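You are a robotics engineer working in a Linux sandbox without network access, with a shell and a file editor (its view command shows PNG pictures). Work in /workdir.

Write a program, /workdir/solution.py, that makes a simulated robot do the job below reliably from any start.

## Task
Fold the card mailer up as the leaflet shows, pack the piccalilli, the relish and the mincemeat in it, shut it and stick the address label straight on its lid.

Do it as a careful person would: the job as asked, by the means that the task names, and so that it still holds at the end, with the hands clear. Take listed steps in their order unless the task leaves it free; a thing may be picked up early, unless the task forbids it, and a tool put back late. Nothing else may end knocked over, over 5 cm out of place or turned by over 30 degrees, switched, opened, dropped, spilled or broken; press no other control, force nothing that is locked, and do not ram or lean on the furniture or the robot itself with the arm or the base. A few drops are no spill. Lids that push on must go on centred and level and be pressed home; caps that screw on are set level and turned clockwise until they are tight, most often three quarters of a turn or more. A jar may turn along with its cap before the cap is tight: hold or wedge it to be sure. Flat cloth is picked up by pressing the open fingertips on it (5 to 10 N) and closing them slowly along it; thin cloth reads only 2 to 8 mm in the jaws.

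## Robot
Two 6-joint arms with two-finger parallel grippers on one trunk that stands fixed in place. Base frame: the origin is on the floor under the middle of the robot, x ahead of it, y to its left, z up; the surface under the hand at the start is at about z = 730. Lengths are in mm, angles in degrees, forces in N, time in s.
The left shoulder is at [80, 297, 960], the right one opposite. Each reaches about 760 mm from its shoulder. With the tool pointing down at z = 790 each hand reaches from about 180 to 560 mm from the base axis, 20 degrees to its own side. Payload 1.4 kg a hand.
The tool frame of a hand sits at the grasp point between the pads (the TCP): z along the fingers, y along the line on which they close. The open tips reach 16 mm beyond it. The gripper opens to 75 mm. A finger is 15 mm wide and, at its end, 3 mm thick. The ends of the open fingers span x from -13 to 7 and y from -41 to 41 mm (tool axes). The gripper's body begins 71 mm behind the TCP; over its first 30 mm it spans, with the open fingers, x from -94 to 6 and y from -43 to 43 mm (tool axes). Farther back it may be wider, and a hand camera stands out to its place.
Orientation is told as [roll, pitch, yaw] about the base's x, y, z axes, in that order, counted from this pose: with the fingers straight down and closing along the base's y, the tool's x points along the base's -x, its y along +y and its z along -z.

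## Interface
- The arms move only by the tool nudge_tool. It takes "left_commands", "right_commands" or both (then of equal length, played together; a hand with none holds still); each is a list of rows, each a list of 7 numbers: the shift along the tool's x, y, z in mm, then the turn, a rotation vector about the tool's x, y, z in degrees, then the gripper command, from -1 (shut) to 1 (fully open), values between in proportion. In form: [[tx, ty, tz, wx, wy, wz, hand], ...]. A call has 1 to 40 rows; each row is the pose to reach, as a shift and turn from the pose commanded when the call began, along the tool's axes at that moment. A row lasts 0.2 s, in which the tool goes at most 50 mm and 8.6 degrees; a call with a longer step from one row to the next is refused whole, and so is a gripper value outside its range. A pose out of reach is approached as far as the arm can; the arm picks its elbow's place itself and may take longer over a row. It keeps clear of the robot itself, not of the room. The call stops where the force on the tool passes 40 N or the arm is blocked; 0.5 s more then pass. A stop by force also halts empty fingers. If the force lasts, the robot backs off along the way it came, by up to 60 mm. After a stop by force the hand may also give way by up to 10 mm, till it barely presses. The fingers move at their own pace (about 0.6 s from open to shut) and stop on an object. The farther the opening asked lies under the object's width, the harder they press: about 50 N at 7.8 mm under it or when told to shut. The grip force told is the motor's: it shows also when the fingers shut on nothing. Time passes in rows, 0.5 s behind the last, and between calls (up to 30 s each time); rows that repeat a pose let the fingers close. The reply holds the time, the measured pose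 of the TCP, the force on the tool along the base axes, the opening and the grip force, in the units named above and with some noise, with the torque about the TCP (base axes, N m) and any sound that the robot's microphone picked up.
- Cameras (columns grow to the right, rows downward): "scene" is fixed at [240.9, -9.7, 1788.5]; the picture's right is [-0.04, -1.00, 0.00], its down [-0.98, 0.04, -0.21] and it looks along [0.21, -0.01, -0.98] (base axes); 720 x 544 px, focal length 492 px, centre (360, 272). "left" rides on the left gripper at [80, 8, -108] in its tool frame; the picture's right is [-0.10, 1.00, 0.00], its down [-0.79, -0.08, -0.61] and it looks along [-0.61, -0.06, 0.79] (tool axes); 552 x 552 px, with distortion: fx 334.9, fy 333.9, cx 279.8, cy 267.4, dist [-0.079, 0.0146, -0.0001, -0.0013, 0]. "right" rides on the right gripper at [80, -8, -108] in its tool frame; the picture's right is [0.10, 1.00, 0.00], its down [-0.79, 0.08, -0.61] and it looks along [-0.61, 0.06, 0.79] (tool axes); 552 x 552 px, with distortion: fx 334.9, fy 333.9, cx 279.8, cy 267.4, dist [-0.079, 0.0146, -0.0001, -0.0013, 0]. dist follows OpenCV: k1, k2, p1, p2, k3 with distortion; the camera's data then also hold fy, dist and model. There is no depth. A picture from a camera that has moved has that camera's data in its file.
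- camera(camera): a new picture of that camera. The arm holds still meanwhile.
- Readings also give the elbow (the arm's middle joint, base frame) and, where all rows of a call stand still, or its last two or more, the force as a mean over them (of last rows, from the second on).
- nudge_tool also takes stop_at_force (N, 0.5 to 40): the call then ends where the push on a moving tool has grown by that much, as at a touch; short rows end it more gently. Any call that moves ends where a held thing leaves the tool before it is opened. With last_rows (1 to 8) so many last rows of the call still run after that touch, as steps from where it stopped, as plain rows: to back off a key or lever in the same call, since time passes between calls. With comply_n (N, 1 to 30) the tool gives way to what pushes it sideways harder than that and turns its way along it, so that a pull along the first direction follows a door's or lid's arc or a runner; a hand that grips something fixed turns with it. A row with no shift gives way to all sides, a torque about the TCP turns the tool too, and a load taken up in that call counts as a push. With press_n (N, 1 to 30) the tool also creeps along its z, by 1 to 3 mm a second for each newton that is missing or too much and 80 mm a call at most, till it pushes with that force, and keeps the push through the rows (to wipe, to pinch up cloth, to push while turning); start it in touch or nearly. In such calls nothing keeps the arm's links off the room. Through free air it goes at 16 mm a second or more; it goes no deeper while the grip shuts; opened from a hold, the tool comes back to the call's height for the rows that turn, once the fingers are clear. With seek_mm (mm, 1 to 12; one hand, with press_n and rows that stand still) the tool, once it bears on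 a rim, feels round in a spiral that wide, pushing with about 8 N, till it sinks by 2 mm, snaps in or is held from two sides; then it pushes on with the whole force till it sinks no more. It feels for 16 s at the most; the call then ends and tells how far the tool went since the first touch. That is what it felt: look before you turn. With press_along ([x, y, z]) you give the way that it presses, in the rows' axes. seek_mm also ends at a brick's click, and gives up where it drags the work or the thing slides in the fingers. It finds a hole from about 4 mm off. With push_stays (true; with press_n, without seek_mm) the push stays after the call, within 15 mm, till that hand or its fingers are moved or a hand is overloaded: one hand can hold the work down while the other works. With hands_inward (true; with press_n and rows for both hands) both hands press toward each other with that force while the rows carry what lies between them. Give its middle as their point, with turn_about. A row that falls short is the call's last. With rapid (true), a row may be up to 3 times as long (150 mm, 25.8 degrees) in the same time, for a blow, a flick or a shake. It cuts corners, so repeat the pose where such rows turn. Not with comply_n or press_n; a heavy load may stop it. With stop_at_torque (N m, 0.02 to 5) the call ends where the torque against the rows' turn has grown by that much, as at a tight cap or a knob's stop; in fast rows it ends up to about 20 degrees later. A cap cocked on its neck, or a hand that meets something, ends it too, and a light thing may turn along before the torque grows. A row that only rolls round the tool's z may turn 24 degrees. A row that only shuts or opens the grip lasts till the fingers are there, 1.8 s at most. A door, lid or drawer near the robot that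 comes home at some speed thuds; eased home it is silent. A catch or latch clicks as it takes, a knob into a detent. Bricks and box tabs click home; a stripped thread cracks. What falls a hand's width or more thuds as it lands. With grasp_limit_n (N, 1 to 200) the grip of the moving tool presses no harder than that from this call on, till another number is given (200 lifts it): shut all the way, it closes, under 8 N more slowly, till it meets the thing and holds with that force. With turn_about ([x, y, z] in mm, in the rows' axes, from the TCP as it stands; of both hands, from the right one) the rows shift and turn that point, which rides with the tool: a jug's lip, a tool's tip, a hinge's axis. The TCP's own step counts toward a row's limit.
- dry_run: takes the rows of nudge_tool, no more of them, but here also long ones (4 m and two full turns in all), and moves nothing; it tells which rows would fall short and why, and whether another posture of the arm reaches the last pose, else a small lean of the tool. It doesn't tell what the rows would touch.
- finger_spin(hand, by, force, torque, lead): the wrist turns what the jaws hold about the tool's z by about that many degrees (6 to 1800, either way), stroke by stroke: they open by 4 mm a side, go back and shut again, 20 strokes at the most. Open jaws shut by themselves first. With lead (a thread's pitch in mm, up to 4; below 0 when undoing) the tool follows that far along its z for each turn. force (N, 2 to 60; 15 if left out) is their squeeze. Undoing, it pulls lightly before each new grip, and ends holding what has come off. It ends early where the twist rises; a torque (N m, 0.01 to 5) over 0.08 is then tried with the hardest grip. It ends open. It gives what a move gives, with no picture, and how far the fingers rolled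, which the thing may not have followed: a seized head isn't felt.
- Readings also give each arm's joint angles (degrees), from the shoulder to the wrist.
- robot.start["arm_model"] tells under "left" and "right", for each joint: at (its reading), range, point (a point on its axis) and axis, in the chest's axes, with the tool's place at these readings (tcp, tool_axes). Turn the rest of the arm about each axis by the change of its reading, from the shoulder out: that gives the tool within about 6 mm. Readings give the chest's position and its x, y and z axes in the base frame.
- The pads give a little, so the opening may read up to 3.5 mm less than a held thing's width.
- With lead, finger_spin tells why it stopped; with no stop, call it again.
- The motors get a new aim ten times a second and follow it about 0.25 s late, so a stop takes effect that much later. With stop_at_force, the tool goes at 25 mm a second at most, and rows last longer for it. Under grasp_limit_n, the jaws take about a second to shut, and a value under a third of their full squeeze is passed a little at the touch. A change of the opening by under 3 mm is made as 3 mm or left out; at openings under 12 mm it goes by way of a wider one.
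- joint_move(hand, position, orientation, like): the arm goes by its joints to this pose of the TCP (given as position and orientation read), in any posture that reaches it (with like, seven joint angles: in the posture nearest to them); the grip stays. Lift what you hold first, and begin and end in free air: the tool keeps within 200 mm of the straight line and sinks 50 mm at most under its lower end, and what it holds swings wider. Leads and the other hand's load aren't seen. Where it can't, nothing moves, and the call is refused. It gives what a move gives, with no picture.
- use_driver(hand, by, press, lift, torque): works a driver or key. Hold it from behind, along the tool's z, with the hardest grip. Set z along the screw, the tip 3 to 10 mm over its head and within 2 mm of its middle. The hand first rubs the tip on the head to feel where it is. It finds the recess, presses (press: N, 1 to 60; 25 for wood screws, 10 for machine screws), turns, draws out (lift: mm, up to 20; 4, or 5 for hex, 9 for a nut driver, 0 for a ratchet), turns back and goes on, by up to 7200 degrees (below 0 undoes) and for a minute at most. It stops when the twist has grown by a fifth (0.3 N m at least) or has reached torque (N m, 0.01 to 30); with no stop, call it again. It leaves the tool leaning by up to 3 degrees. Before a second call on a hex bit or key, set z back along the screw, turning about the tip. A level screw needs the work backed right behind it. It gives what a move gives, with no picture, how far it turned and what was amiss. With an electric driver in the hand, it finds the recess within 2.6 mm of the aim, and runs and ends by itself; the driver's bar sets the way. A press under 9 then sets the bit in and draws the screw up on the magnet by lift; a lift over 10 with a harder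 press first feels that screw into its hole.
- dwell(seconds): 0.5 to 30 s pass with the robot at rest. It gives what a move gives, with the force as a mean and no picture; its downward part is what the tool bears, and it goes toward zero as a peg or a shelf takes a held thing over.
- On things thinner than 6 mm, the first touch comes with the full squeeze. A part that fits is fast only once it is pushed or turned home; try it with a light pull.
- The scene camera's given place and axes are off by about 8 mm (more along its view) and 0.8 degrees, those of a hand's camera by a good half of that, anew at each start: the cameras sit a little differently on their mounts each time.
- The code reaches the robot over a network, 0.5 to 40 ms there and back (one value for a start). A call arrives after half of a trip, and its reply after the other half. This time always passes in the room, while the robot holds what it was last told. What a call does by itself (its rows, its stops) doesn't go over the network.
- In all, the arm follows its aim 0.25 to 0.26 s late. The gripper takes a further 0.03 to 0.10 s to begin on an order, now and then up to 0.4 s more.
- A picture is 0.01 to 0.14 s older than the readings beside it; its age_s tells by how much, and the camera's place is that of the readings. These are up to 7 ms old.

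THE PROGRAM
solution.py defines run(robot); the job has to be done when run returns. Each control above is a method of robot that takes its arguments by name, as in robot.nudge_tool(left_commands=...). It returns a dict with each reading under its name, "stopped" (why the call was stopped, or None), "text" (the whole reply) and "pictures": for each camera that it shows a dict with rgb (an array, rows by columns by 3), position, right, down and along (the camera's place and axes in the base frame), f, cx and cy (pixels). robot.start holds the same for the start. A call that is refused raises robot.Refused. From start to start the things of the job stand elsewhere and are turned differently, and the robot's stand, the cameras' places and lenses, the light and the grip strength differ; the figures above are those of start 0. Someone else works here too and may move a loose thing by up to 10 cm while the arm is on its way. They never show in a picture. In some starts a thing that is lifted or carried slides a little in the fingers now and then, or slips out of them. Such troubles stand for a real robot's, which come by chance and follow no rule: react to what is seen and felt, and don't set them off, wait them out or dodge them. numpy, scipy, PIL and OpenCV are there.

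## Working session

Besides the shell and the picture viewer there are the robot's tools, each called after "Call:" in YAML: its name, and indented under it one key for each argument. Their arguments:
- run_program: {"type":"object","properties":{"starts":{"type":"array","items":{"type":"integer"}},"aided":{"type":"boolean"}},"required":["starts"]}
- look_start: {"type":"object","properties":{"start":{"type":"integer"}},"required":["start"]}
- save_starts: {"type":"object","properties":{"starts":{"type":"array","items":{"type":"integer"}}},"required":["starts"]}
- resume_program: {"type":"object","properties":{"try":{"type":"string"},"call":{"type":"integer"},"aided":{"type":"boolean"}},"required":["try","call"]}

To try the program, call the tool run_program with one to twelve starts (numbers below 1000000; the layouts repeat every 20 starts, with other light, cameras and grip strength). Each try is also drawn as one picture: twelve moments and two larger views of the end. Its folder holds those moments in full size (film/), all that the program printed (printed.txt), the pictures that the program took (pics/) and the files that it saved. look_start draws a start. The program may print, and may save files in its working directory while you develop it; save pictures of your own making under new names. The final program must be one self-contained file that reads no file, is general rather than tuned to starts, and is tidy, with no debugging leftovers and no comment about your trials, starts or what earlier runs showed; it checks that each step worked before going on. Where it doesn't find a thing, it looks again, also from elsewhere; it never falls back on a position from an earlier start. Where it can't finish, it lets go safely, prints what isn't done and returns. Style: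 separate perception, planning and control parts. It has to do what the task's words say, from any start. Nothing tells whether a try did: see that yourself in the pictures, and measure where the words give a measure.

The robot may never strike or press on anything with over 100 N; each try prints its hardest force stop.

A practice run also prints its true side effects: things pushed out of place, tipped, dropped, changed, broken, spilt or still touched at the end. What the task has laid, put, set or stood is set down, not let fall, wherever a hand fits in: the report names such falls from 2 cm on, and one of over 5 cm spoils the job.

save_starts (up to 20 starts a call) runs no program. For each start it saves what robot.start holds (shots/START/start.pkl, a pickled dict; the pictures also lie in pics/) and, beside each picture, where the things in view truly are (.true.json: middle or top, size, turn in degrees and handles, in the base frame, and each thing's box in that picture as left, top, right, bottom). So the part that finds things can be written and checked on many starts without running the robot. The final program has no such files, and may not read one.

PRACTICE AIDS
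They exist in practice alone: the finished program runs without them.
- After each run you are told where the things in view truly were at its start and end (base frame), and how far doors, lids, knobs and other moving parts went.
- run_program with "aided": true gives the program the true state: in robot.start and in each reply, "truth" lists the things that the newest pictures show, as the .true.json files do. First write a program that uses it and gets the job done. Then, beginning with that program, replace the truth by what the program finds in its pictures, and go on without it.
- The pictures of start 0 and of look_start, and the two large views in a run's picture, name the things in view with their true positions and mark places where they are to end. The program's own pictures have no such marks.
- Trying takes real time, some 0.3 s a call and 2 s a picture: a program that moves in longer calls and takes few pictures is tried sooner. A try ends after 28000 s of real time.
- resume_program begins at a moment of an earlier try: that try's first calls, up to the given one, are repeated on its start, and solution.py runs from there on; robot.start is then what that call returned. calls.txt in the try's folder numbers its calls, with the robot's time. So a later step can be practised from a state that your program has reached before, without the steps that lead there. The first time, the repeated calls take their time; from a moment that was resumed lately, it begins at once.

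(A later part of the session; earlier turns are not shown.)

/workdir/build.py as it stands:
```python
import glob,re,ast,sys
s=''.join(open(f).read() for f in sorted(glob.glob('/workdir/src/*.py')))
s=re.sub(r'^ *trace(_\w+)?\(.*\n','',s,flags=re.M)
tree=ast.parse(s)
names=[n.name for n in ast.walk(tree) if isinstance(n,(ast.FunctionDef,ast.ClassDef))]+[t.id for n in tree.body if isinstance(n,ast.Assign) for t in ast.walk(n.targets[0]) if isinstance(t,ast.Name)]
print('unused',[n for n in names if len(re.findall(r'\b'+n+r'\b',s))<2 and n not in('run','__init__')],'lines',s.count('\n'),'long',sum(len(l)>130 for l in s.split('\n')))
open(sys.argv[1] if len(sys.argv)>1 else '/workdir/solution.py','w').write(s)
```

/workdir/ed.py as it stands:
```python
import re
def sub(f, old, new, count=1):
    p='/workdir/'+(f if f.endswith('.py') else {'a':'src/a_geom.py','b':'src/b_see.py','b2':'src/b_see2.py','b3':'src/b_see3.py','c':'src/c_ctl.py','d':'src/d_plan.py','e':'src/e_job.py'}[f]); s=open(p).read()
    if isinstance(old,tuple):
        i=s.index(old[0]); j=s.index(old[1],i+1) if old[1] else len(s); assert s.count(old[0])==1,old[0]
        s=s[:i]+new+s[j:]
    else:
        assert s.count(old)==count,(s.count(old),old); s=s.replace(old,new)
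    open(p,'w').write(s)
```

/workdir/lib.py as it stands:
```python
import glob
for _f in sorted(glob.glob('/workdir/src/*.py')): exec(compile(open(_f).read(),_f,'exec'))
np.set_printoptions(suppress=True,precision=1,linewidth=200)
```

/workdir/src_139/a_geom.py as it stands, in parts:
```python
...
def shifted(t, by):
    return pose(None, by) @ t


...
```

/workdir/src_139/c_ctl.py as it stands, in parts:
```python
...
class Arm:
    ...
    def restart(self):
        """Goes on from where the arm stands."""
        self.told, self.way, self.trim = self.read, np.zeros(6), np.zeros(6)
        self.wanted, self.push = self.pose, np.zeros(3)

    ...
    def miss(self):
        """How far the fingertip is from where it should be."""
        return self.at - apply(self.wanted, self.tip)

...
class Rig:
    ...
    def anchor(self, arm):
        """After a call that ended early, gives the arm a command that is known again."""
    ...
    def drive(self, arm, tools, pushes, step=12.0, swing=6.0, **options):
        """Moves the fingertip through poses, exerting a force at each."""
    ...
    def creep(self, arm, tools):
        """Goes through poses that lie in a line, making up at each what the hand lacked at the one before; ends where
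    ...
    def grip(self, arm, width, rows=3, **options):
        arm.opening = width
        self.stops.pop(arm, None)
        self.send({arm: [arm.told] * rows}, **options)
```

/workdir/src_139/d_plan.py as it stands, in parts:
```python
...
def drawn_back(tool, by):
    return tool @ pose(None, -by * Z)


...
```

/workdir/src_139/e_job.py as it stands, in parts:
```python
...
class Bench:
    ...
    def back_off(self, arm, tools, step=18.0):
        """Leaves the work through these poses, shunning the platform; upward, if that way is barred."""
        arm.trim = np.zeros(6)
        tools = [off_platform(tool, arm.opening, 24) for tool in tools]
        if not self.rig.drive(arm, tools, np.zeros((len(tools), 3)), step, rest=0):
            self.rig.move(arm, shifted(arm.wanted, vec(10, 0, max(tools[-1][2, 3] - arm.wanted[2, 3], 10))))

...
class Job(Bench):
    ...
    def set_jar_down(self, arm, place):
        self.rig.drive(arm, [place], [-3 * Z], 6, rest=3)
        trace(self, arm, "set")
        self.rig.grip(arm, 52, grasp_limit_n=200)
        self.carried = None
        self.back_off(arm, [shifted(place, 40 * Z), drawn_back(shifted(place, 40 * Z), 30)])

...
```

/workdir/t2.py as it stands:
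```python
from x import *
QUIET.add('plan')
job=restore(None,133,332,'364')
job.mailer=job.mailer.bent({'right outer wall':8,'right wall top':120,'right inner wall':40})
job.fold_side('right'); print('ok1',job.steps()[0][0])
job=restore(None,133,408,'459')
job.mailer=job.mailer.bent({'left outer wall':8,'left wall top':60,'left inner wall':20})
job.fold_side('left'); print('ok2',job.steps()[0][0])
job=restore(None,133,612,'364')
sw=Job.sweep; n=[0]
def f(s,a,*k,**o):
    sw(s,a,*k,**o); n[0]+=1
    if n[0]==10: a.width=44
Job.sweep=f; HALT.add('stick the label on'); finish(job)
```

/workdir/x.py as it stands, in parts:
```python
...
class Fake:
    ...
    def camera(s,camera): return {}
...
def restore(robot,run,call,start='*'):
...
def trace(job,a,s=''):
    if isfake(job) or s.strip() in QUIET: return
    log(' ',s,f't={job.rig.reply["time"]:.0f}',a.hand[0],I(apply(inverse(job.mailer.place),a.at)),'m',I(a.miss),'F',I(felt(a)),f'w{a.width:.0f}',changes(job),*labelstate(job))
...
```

View /workdir/v/m.png

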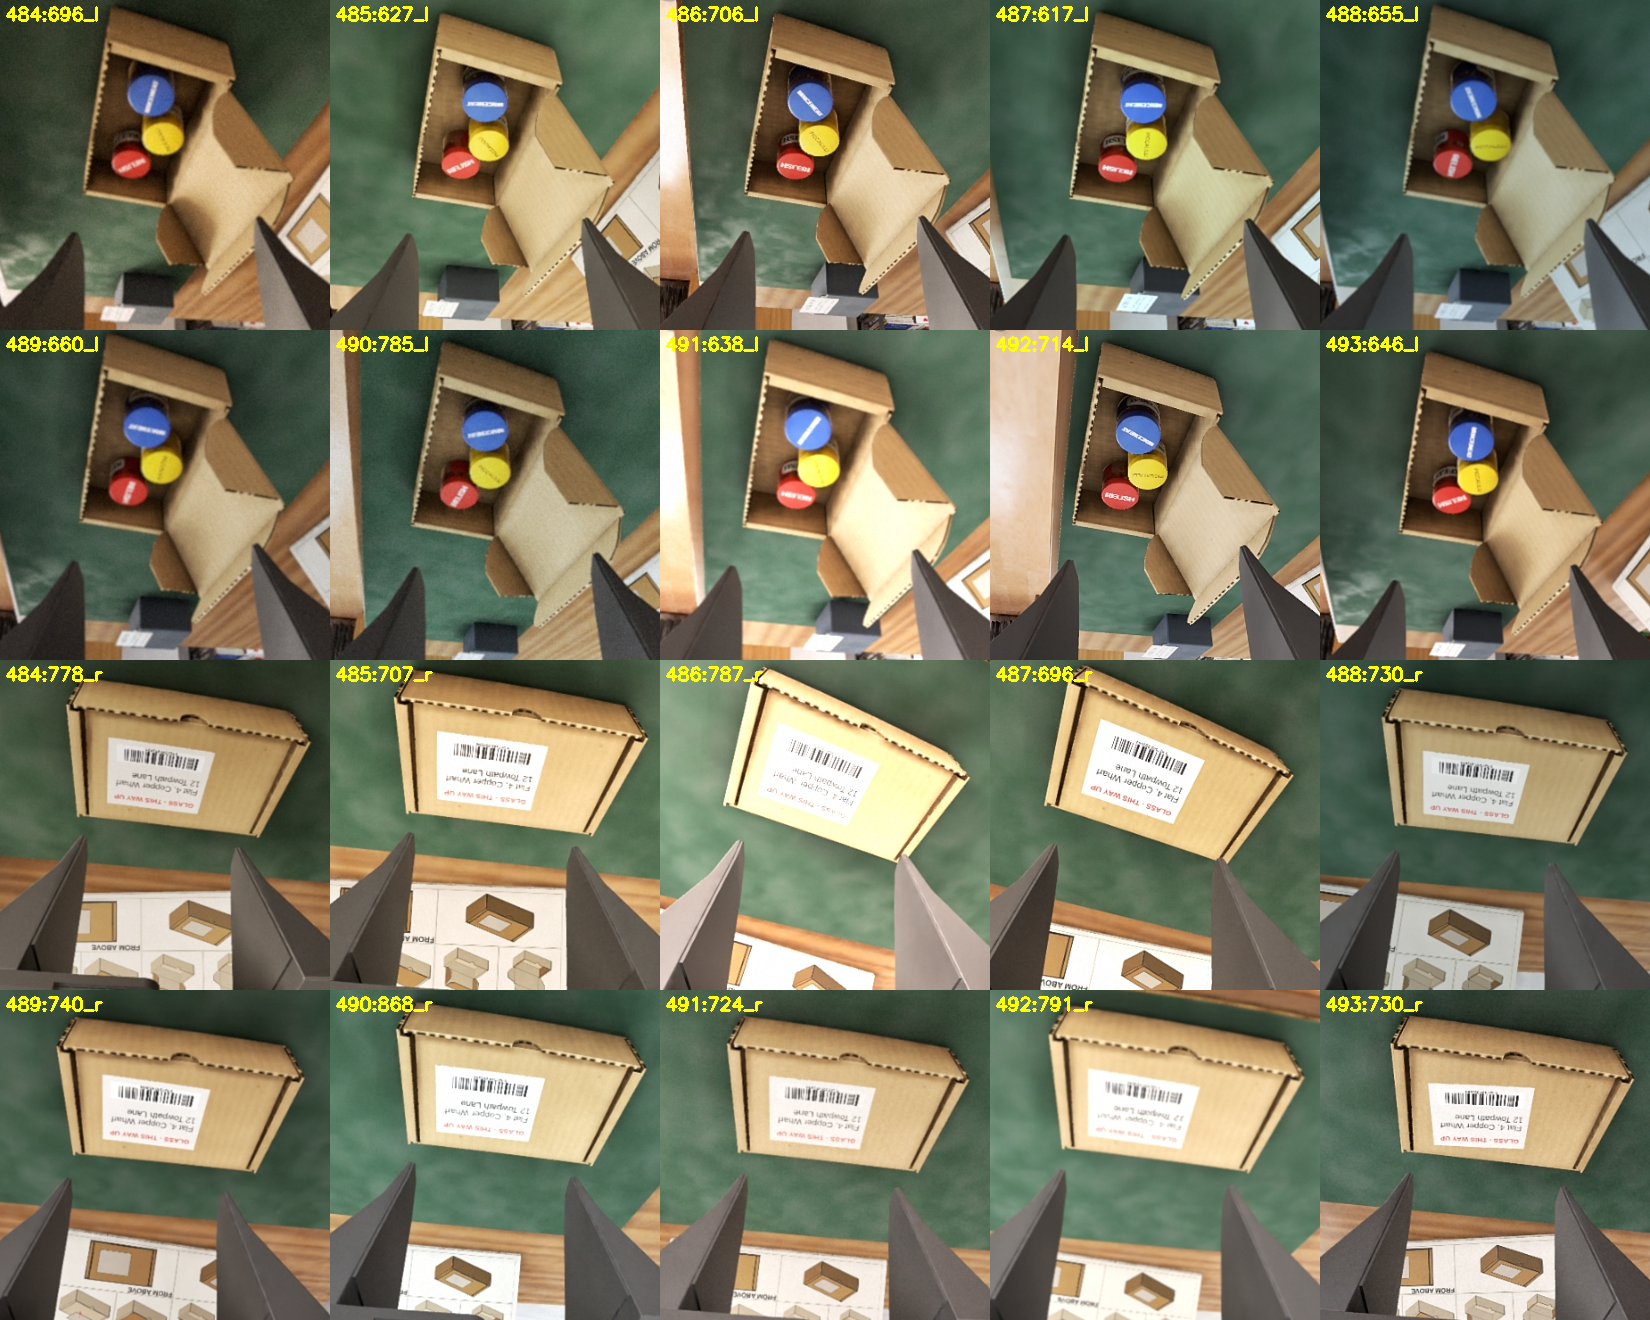

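```bash
cd /workdir; cat > v/probe.py <<'E'
def show(tag,r):
    print(tag,[l for l in r["text"].split("\n") if l.startswith(("time","left_pos","left_ori","left_ft","left_wid","left_grip","left_joint","stop","sound"))])
    print([(t["centre"],t["tilt"]) for t in r.get("truth",[]) if t["name"] in("piccalilli","card mailer")])
def run(robot):
    r=robot.nudge_tool(left_commands=[[0,0,0,0,0,0,52/37.5-1]]*3,grasp_limit_n=200)
    show("before",robot.start); show("after",r)
    robot.camera(camera="left")
E
cp v/probe.py solution.py
# how often does the release of a jar end early, and for which jar?
for d in runs/13[4569]_start*; do awk -v d=$d '{dt[NR]=$2-p; k[NR]=$4; p=$2} END{for(i=3;i<NR-2;i++) if(k[i]=="joint_move"&&dt[i-1]<1.0&&k[i+2]=="camera") print d,i-1,dt[i-1]}' $d/calls.txt; done
```

```text
runs/135_start463 60 0
runs/135_start469 27 0
runs/136_start472 486 0.9
runs/136_start475 27 0
runs/139_start484 21 0
runs/139_start487 53 0
runs/139_start487 58 0
runs/139_start488 422 0.8
```

Call:
resume_program:
  try: "139_start488"
  call: 421
  aided: true

```text
start 488: the program ran to its end; ended at 987 s after 2 calls; force stops 1, the hardest at 150 N; side effects: parcel is still touched; picture: runs/140_start488/film.png
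truly, at the start (base frame, mm): card mailer middle [341.0, -46.0, 740.0], turned -90.0 degrees; piccalilli middle [284.0, 245.0, 758.0], turned -86.0 degrees; card mailer inside top [345.0, -46.0, 742.0], turned -90.0 degrees; relish middle [307.0, 318.0, 758.0], turned 2.0 degrees; mincemeat middle [589.0, 244.0, 758.0], turned 176.0 degrees; address label middle [455.0, -382.0, 814.0], turned -90.0 degrees; card mailer front wall middle [264.0, -45.0, 740.0], turned to 0.0 degrees (shut 90.0, open 0.0); card mailer right outer wall middle [340.0, -163.0, 740.0], turned to 0.0 degrees (shut 90.0, open 0.0); card mailer left inner wall middle [343.0, 131.0, 740.0], turned to -0.0 degrees (shut 90.0, open 0.0); card mailer right front ear middle [264.0, -155.0, 740.0], turned to -0.0 degrees (shut 90.0, open 0.0); card mailer back wall middle [420.0, -46.0, 740.0], turned to -0.0 degrees (shut 90.0, open 0.0); parcel project board middle [408.0, -46.0, 734.0], turned -90.0 degrees; card mailer right wall top middle [340.0, -193.0, 740.0], turned to -0.0 degrees (shut 90.0, open 0.0); card mailer left wall top middle [343.0, 102.0, 740.0], turned to -0.0 degrees (shut 90.0, open 0.0); card mailer right back ear middle [417.0, -156.0, 740.0], turned to 0.0 degrees (shut 90.0, open 0.0); card mailer left outer wall middle [342.0, 72.0, 740.0], turned to 0.0 degrees (shut 90.0, open 0.0)
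truly, at the end (base frame, mm): card mailer middle [376.0, -3.0, 740.0], turned -90.0 degrees; piccalilli middle [404.0, -10.0, 761.0], turned 22.0 degrees; card mailer inside top [380.0, -3.0, 742.0], turned -90.0 degrees; mincemeat middle [589.0, 244.0, 758.0], turned 176.0 degrees; address label middle [455.0, -382.0, 814.0], turned -90.0 degrees; card mailer back wall middle [427.0, -3.0, 767.0], turned to 89.3 degrees (shut 90.0, open 0.0); parcel project board middle [409.0, -46.0, 734.0], turned -90.0 degrees; card mailer front wall middle [324.0, -3.0, 767.0], turned to 89.4 degrees (shut 90.0, open 0.0); card mailer right inner wall middle [376.0, -87.0, 768.0], turned to 94.2 degrees (shut 90.0, open 0.0); card mailer right outer wall middle [376.0, -94.0, 767.0], turned to 89.5 degrees (shut 90.0, open 0.0); card mailer left inner wall middle [375.0, 81.0, 768.0], turned to 88.0 degrees (shut 90.0, open 0.0); card mailer right wall top middle [376.0, -91.0, 794.0], turned to 84.9 degrees (shut 90.0, open 0.0); card mailer lid middle [448.0, -3.0, 839.0], turned to -23.7 degrees (shut 90.0, open 0.0); card mailer left outer wall middle [375.0, 88.0, 767.0], turned to 89.5 degrees (shut 90.0, open 0.0); card mailer left wall top middle [375.0, 85.0, 793.0], turned to 91.2 degrees (shut 90.0, open 0.0); card mailer right lid wing middle [449.0, -101.0, 840.0], turned to -0.6 degrees (shut 90.0, open 0.0)
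truly, parts that move: card mailer front wall turns from 90 (shut) to 0 (open) degrees: 0 at the start, 0 to 136.5 on the way, 89.4 at the end; card mailer right outer wall turns from 90 (shut) to 0 (open) degrees: 0 at the start, 0 to 90.5 on the way, 89.5 at the end; card mailer left inner wall turns from 90 (shut) to 0 (open) degrees: -0 at the start, -0 to 110 on the way, 88 at the end; card mailer right front ear turns from 90 (shut) to 0 (open) degrees: -0 at the start, -3.9 to 155.8 on the way, 89.4 at the end; card mailer back wall turns from 90 (shut) to 0 (open) degrees: -0 at the start, -0 to 150.9 on the way, 89.3 at the end; card mailer right wall top turns from 90 (shut) to 0 (open) degrees: -0 at the start, -0 to 98.6 on the way, 84.9 at the end; card mailer left wall top turns from 90 (shut) to 0 (open) degrees: -0 at the start, -0.3 to 98.9 on the way, 91.2 at the end; card mailer right back ear turns from 90 (shut) to 0 (open) degrees: 0 at the start, -35.5 to 156 on the way, 89.4 at the end
before ['time: 986.5', 'left_position: [398.7, -24.6, 794.7]', 'left_orientation: [-5.2, -34.2, 2.9]', 'left_ft_force: [-7.0, 2.8, 24.3]', 'left_width: 41.0', 'left_grip_force: 31.7', 'left_joint angles: [48.0, 37.7, 0.0, 101.6, 13.6, 112.2, 43.9]']
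[([376.0, -3.0, 740.0], 0), ([405.0, -13.0, 761.0], 0)]
after ['time: 987.3', 'left_position: [393.8, -18.3, 765.3]', 'left_orientation: [-2.9, -32.7, 1.7]', 'left_ft_force: [-0.9, 1.3, 3.8]', 'left_width: 51.8', 'left_grip_force: 0.0', 'left_joint angles: [48.0, 41.5, 0.0, 102.1, 11.7, 112.3, 43.9]', 'stops so far: 1, the hardest at 150 N', 'stopped in row 1 (left hand): the force on the tool passed its limit at 150 N (the readings are from after the stop); the commanded pose is now the measured one']
[([376.0, -3.0, 740.0], 0), ([404.0, -10.0, 761.0], 0)]
```

```bash
cd /workdir; cat > t.py <<'E'
from ed import sub
sub('e','''    def release(self, arm, width, back):
''','''    def ease(self, arm):
        """Has a hand that is held up stay where it is, so that it does not spring on when its fingers open."""
        arm.trim = np.zeros(6)
        self.rig.drive(arm, [shifted(arm.wanted, arm.miss)], [arm.push], 6, rest=3)
        trace(self, arm, "eased")

    def release(self, arm, width, back):
''')
sub('e','''        trace(self, arm, "set")
        self.rig.grip(arm, 52, grasp_limit_n=200)
        self.carried = None
        self.back_off(arm, [shifted(place, 40 * Z), drawn_back(shifted(place, 40 * Z), 30)])
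''','''        trace(self, arm, "set")
        if arm.miss[2] > 5:
            self.ease(arm)
        above = shifted(arm.wanted, 40 * Z)
        self.rig.grip(arm, 52, grasp_limit_n=200)
        self.carried = None
        self.back_off(arm, [above, drawn_back(above, 30)])
''')
sub('e','''                self.release(arm, 75, 25)
''','''                self.ease(arm)
                self.release(arm, 75, 25)
''')
E
python t.py; python build.py v/solution_142.py; OMP_NUM_THREADS=1 timeout 100 python t2.py 2>&1 | tail -4 | cut -c1-120
echo "misses at set-down:"; for f in runs/1[0-3]*/log.txt; do awk '/^STEP/{p=($2=="pack"||$2=="move")} p&&$1=="set"{split($6,a,","); print a[3]}' $f; done | sort -n | uniq -c | tr -s ' \n' ' '
cat > solution.py <<'E'
import sys; sys.path.insert(0,'/workdir')
from x import *
def run(robot):
    job=restore(robot,133,612,'364'); rig=job.rig; arm=job.left
    for a in rig.arms.values(): a.restart(); a.unsure=True
    arm.opening=0; arm.tip=0*Z; rig.anchor(arm); arm.wanted=arm.pose
    send=rig.send
    def told(c,**o):
        out=send(c,**o); r=rig.reply; t=rig.robot.fresh.get('piccalilli',{})
        builtins.print(r['left_position'],r['left_ft_force'][2],r['left_width'],t.get('centre'),t.get('tilt'),r['stopped']); return out
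    rig.send=told
    place=shifted(arm.pose,-25*Z)
    rig.creep(arm,[shifted(place,12*Z)]); rig.creep(arm,[shifted(place,5*Z)])
    job.set_jar_down(arm,place)
E
```

```text
unused [] lines 3069 long 0
   plan l 27
STEP stick the label on #666 t=100 real=5 cpu=6
HALT
END #666 t=100 real=5 ['stick the label on']
misses at set-down:
 1 -14 11 -1 81 0 85 1 34 2 13 3 10 4 10 5 18 6 10 7 6 8 3 9 2 10 2 11 1 12 1 17 1 18 1 21 1 26 1 37 1 56 
```

Call:
resume_program:
  try: "139_start488"
  call: 421
  aided: true

```text
start 488: the program ran to its end; ended at 999 s after 9 calls; force stops 0; side effects: none; picture: runs/141_start488/film.png
truly, at the start (base frame, mm): card mailer middle [341.0, -46.0, 740.0], turned -90.0 degrees; piccalilli middle [284.0, 245.0, 758.0], turned -86.0 degrees; card mailer inside top [345.0, -46.0, 742.0], turned -90.0 degrees; relish middle [307.0, 318.0, 758.0], turned 2.0 degrees; mincemeat middle [589.0, 244.0, 758.0], turned 176.0 degrees; address label middle [455.0, -382.0, 814.0], turned -90.0 degrees; card mailer front wall middle [264.0, -45.0, 740.0], turned to 0.0 degrees (shut 90.0, open 0.0); card mailer right outer wall middle [340.0, -163.0, 740.0], turned to 0.0 degrees (shut 90.0, open 0.0); card mailer left inner wall middle [343.0, 131.0, 740.0], turned to -0.0 degrees (shut 90.0, open 0.0); card mailer right front ear middle [264.0, -155.0, 740.0], turned to -0.0 degrees (shut 90.0, open 0.0); card mailer back wall middle [420.0, -46.0, 740.0], turned to -0.0 degrees (shut 90.0, open 0.0); parcel project board middle [408.0, -46.0, 734.0], turned -90.0 degrees; card mailer right wall top middle [340.0, -193.0, 740.0], turned to -0.0 degrees (shut 90.0, open 0.0); card mailer left wall top middle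 [343.0, 102.0, 740.0], turned to -0.0 degrees (shut 90.0, open 0.0); card mailer right back ear middle [417.0, -156.0, 740.0], turned to 0.0 degrees (shut 90.0, open 0.0); card mailer left outer wall middle [342.0, 72.0, 740.0], turned to 0.0 degrees (shut 90.0, open 0.0)
truly, at the end (base frame, mm): card mailer middle [376.0, -3.0, 740.0], turned -90.0 degrees; piccalilli middle [402.0, -12.0, 761.0], turned 23.0 degrees; card mailer inside top [380.0, -3.0, 742.0], turned -90.0 degrees; mincemeat middle [589.0, 244.0, 758.0], turned 176.0 degrees; address label middle [455.0, -382.0, 814.0], turned -90.0 degrees; card mailer lid middle [448.0, -3.0, 839.0], turned to -23.7 degrees (shut 90.0, open 0.0); card mailer back wall middle [427.0, -3.0, 767.0], turned to 89.3 degrees (shut 90.0, open 0.0); card mailer right wall top middle [376.0, -91.0, 794.0], turned to 84.9 degrees (shut 90.0, open 0.0); card mailer tuck flap middle [479.0, -2.0, 905.0], turned to -1.5 degrees (shut 90.0, open 0.0); card mailer right lid wing middle [449.0, -101.0, 840.0], turned to -0.6 degrees (shut 90.0, open 0.0); card mailer front wall middle [324.0, -3.0, 767.0], turned to 89.4 degrees (shut 90.0, open 0.0); card mailer right inner wall middle [376.0, -87.0, 768.0], turned to 94.2 degrees (shut 90.0, open 0.0); card mailer right outer wall middle [376.0, -94.0, 767.0], turned to 89.5 degrees (shut 90.0, open 0.0); card mailer left wall top middle [375.0, 85.0, 793.0], turned to 91.2 degrees (shut 90.0, open 0.0); parcel project board middle [409.0, -47.0, 734.0], turned -90.0 degrees; card mailer left lid wing middle [448.0, 96.0, 840.0], turned to -0.2 degrees (shut 90.0, open 0.0)
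truly, parts that move: card mailer front wall turns from 90 (shut) to 0 (open) degrees: 0 at the start, 0 to 89.4 on the way, 89.4 at the end; card mailer right outer wall turns from 90 (shut) to 0 (open) degrees: 0 at the start, 0 to 89.5 on the way, 89.5 at the end; card mailer left inner wall turns from 90 (shut) to 0 (open) degrees: -0 at the start, -0 to 88 on the way, 88 at the end; card mailer right front ear turns from 90 (shut) to 0 (open) degrees: -0 at the start, -0 to -0 on the way, -0 at the end; card mailer back wall turns from 90 (shut) to 0 (open) degrees: -0 at the start, -0 to 89.3 on the way, 89.3 at the end; card mailer right wall top turns from 90 (shut) to 0 (open) degrees: -0 at the start, -0 to 84.9 on the way, 84.9 at the end; card mailer left wall top turns from 90 (shut) to 0 (open) degrees: -0 at the start, -0 to 91.2 on the way, 91.2 at the end; card mailer right back ear turns from 90 (shut) to 0 (open) degrees: 0 at the start, 0 to 0 on the way, 0 at the end
[399.4, -25.1, 798.3] 9.1 41.0 [405.0, -13.0, 761.0] 0 None
[400.3, -24.2, 797.3] 17.3 41.0 [405.0, -13.0, 761.0] 0 None
[400.2, -24.4, 796.8] 21.0 41.0 [405.0, -13.0, 761.0] 0 None
[400.5, -24.5, 796.0] 25.4 41.0 [405.0, -13.0, 761.0] 0 None
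[399.6, -25.0, 794.1] 29.0 41.0 [405.0, -13.0, 761.0] 0 None
[396.4, -25.1, 799.3] -1.0 41.0 [402.0, -12.0, 761.0] 1 None
[396.9, -24.7, 799.4] 0.3 51.8 [402.0, -12.0, 761.0] 0 None
[384.2, -28.2, 864.2] 0.1 51.8 [402.0, -12.0, 761.0] 0 None
```

```bash
cd /workdir; python build.py; diff v/solution_139.py solution.py
```

```text
unused [] lines 3069 long 0
2376a2377,2381
>     def ease(self, arm):
>         """Has a hand that is held up stay where it is, so that it does not spring on when its fingers open."""
>         arm.trim = np.zeros(6)
>         self.rig.drive(arm, [shifted(arm.wanted, arm.miss)], [arm.push], 6, rest=3)
> 
2713a2719,2721
>         if arm.miss[2] > 5:
>             self.ease(arm)
>         above = shifted(arm.wanted, 40 * Z)
2716c2724
<         self.back_off(arm, [shifted(place, 40 * Z), drawn_back(shifted(place, 40 * Z), 30)])
---
>         self.back_off(arm, [above, drawn_back(above, 30)])
2872a2881
>                 self.ease(arm)
```

```bash
cd /workdir; sed -i 's/        if arm.miss\[2\] > 5:/        if arm.miss[2] > 8:/' src/e_job.py; python build.py; cp solution.py v/solution_142.py; rm -rf src_142; cp -r src src_142; python -c "import solution; print('imports')"; grep -n "trace_\|trace(\|open(\|pickle\|/workdir" solution.py | head
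```

```text
unused [] lines 3069 long 0
imports
```

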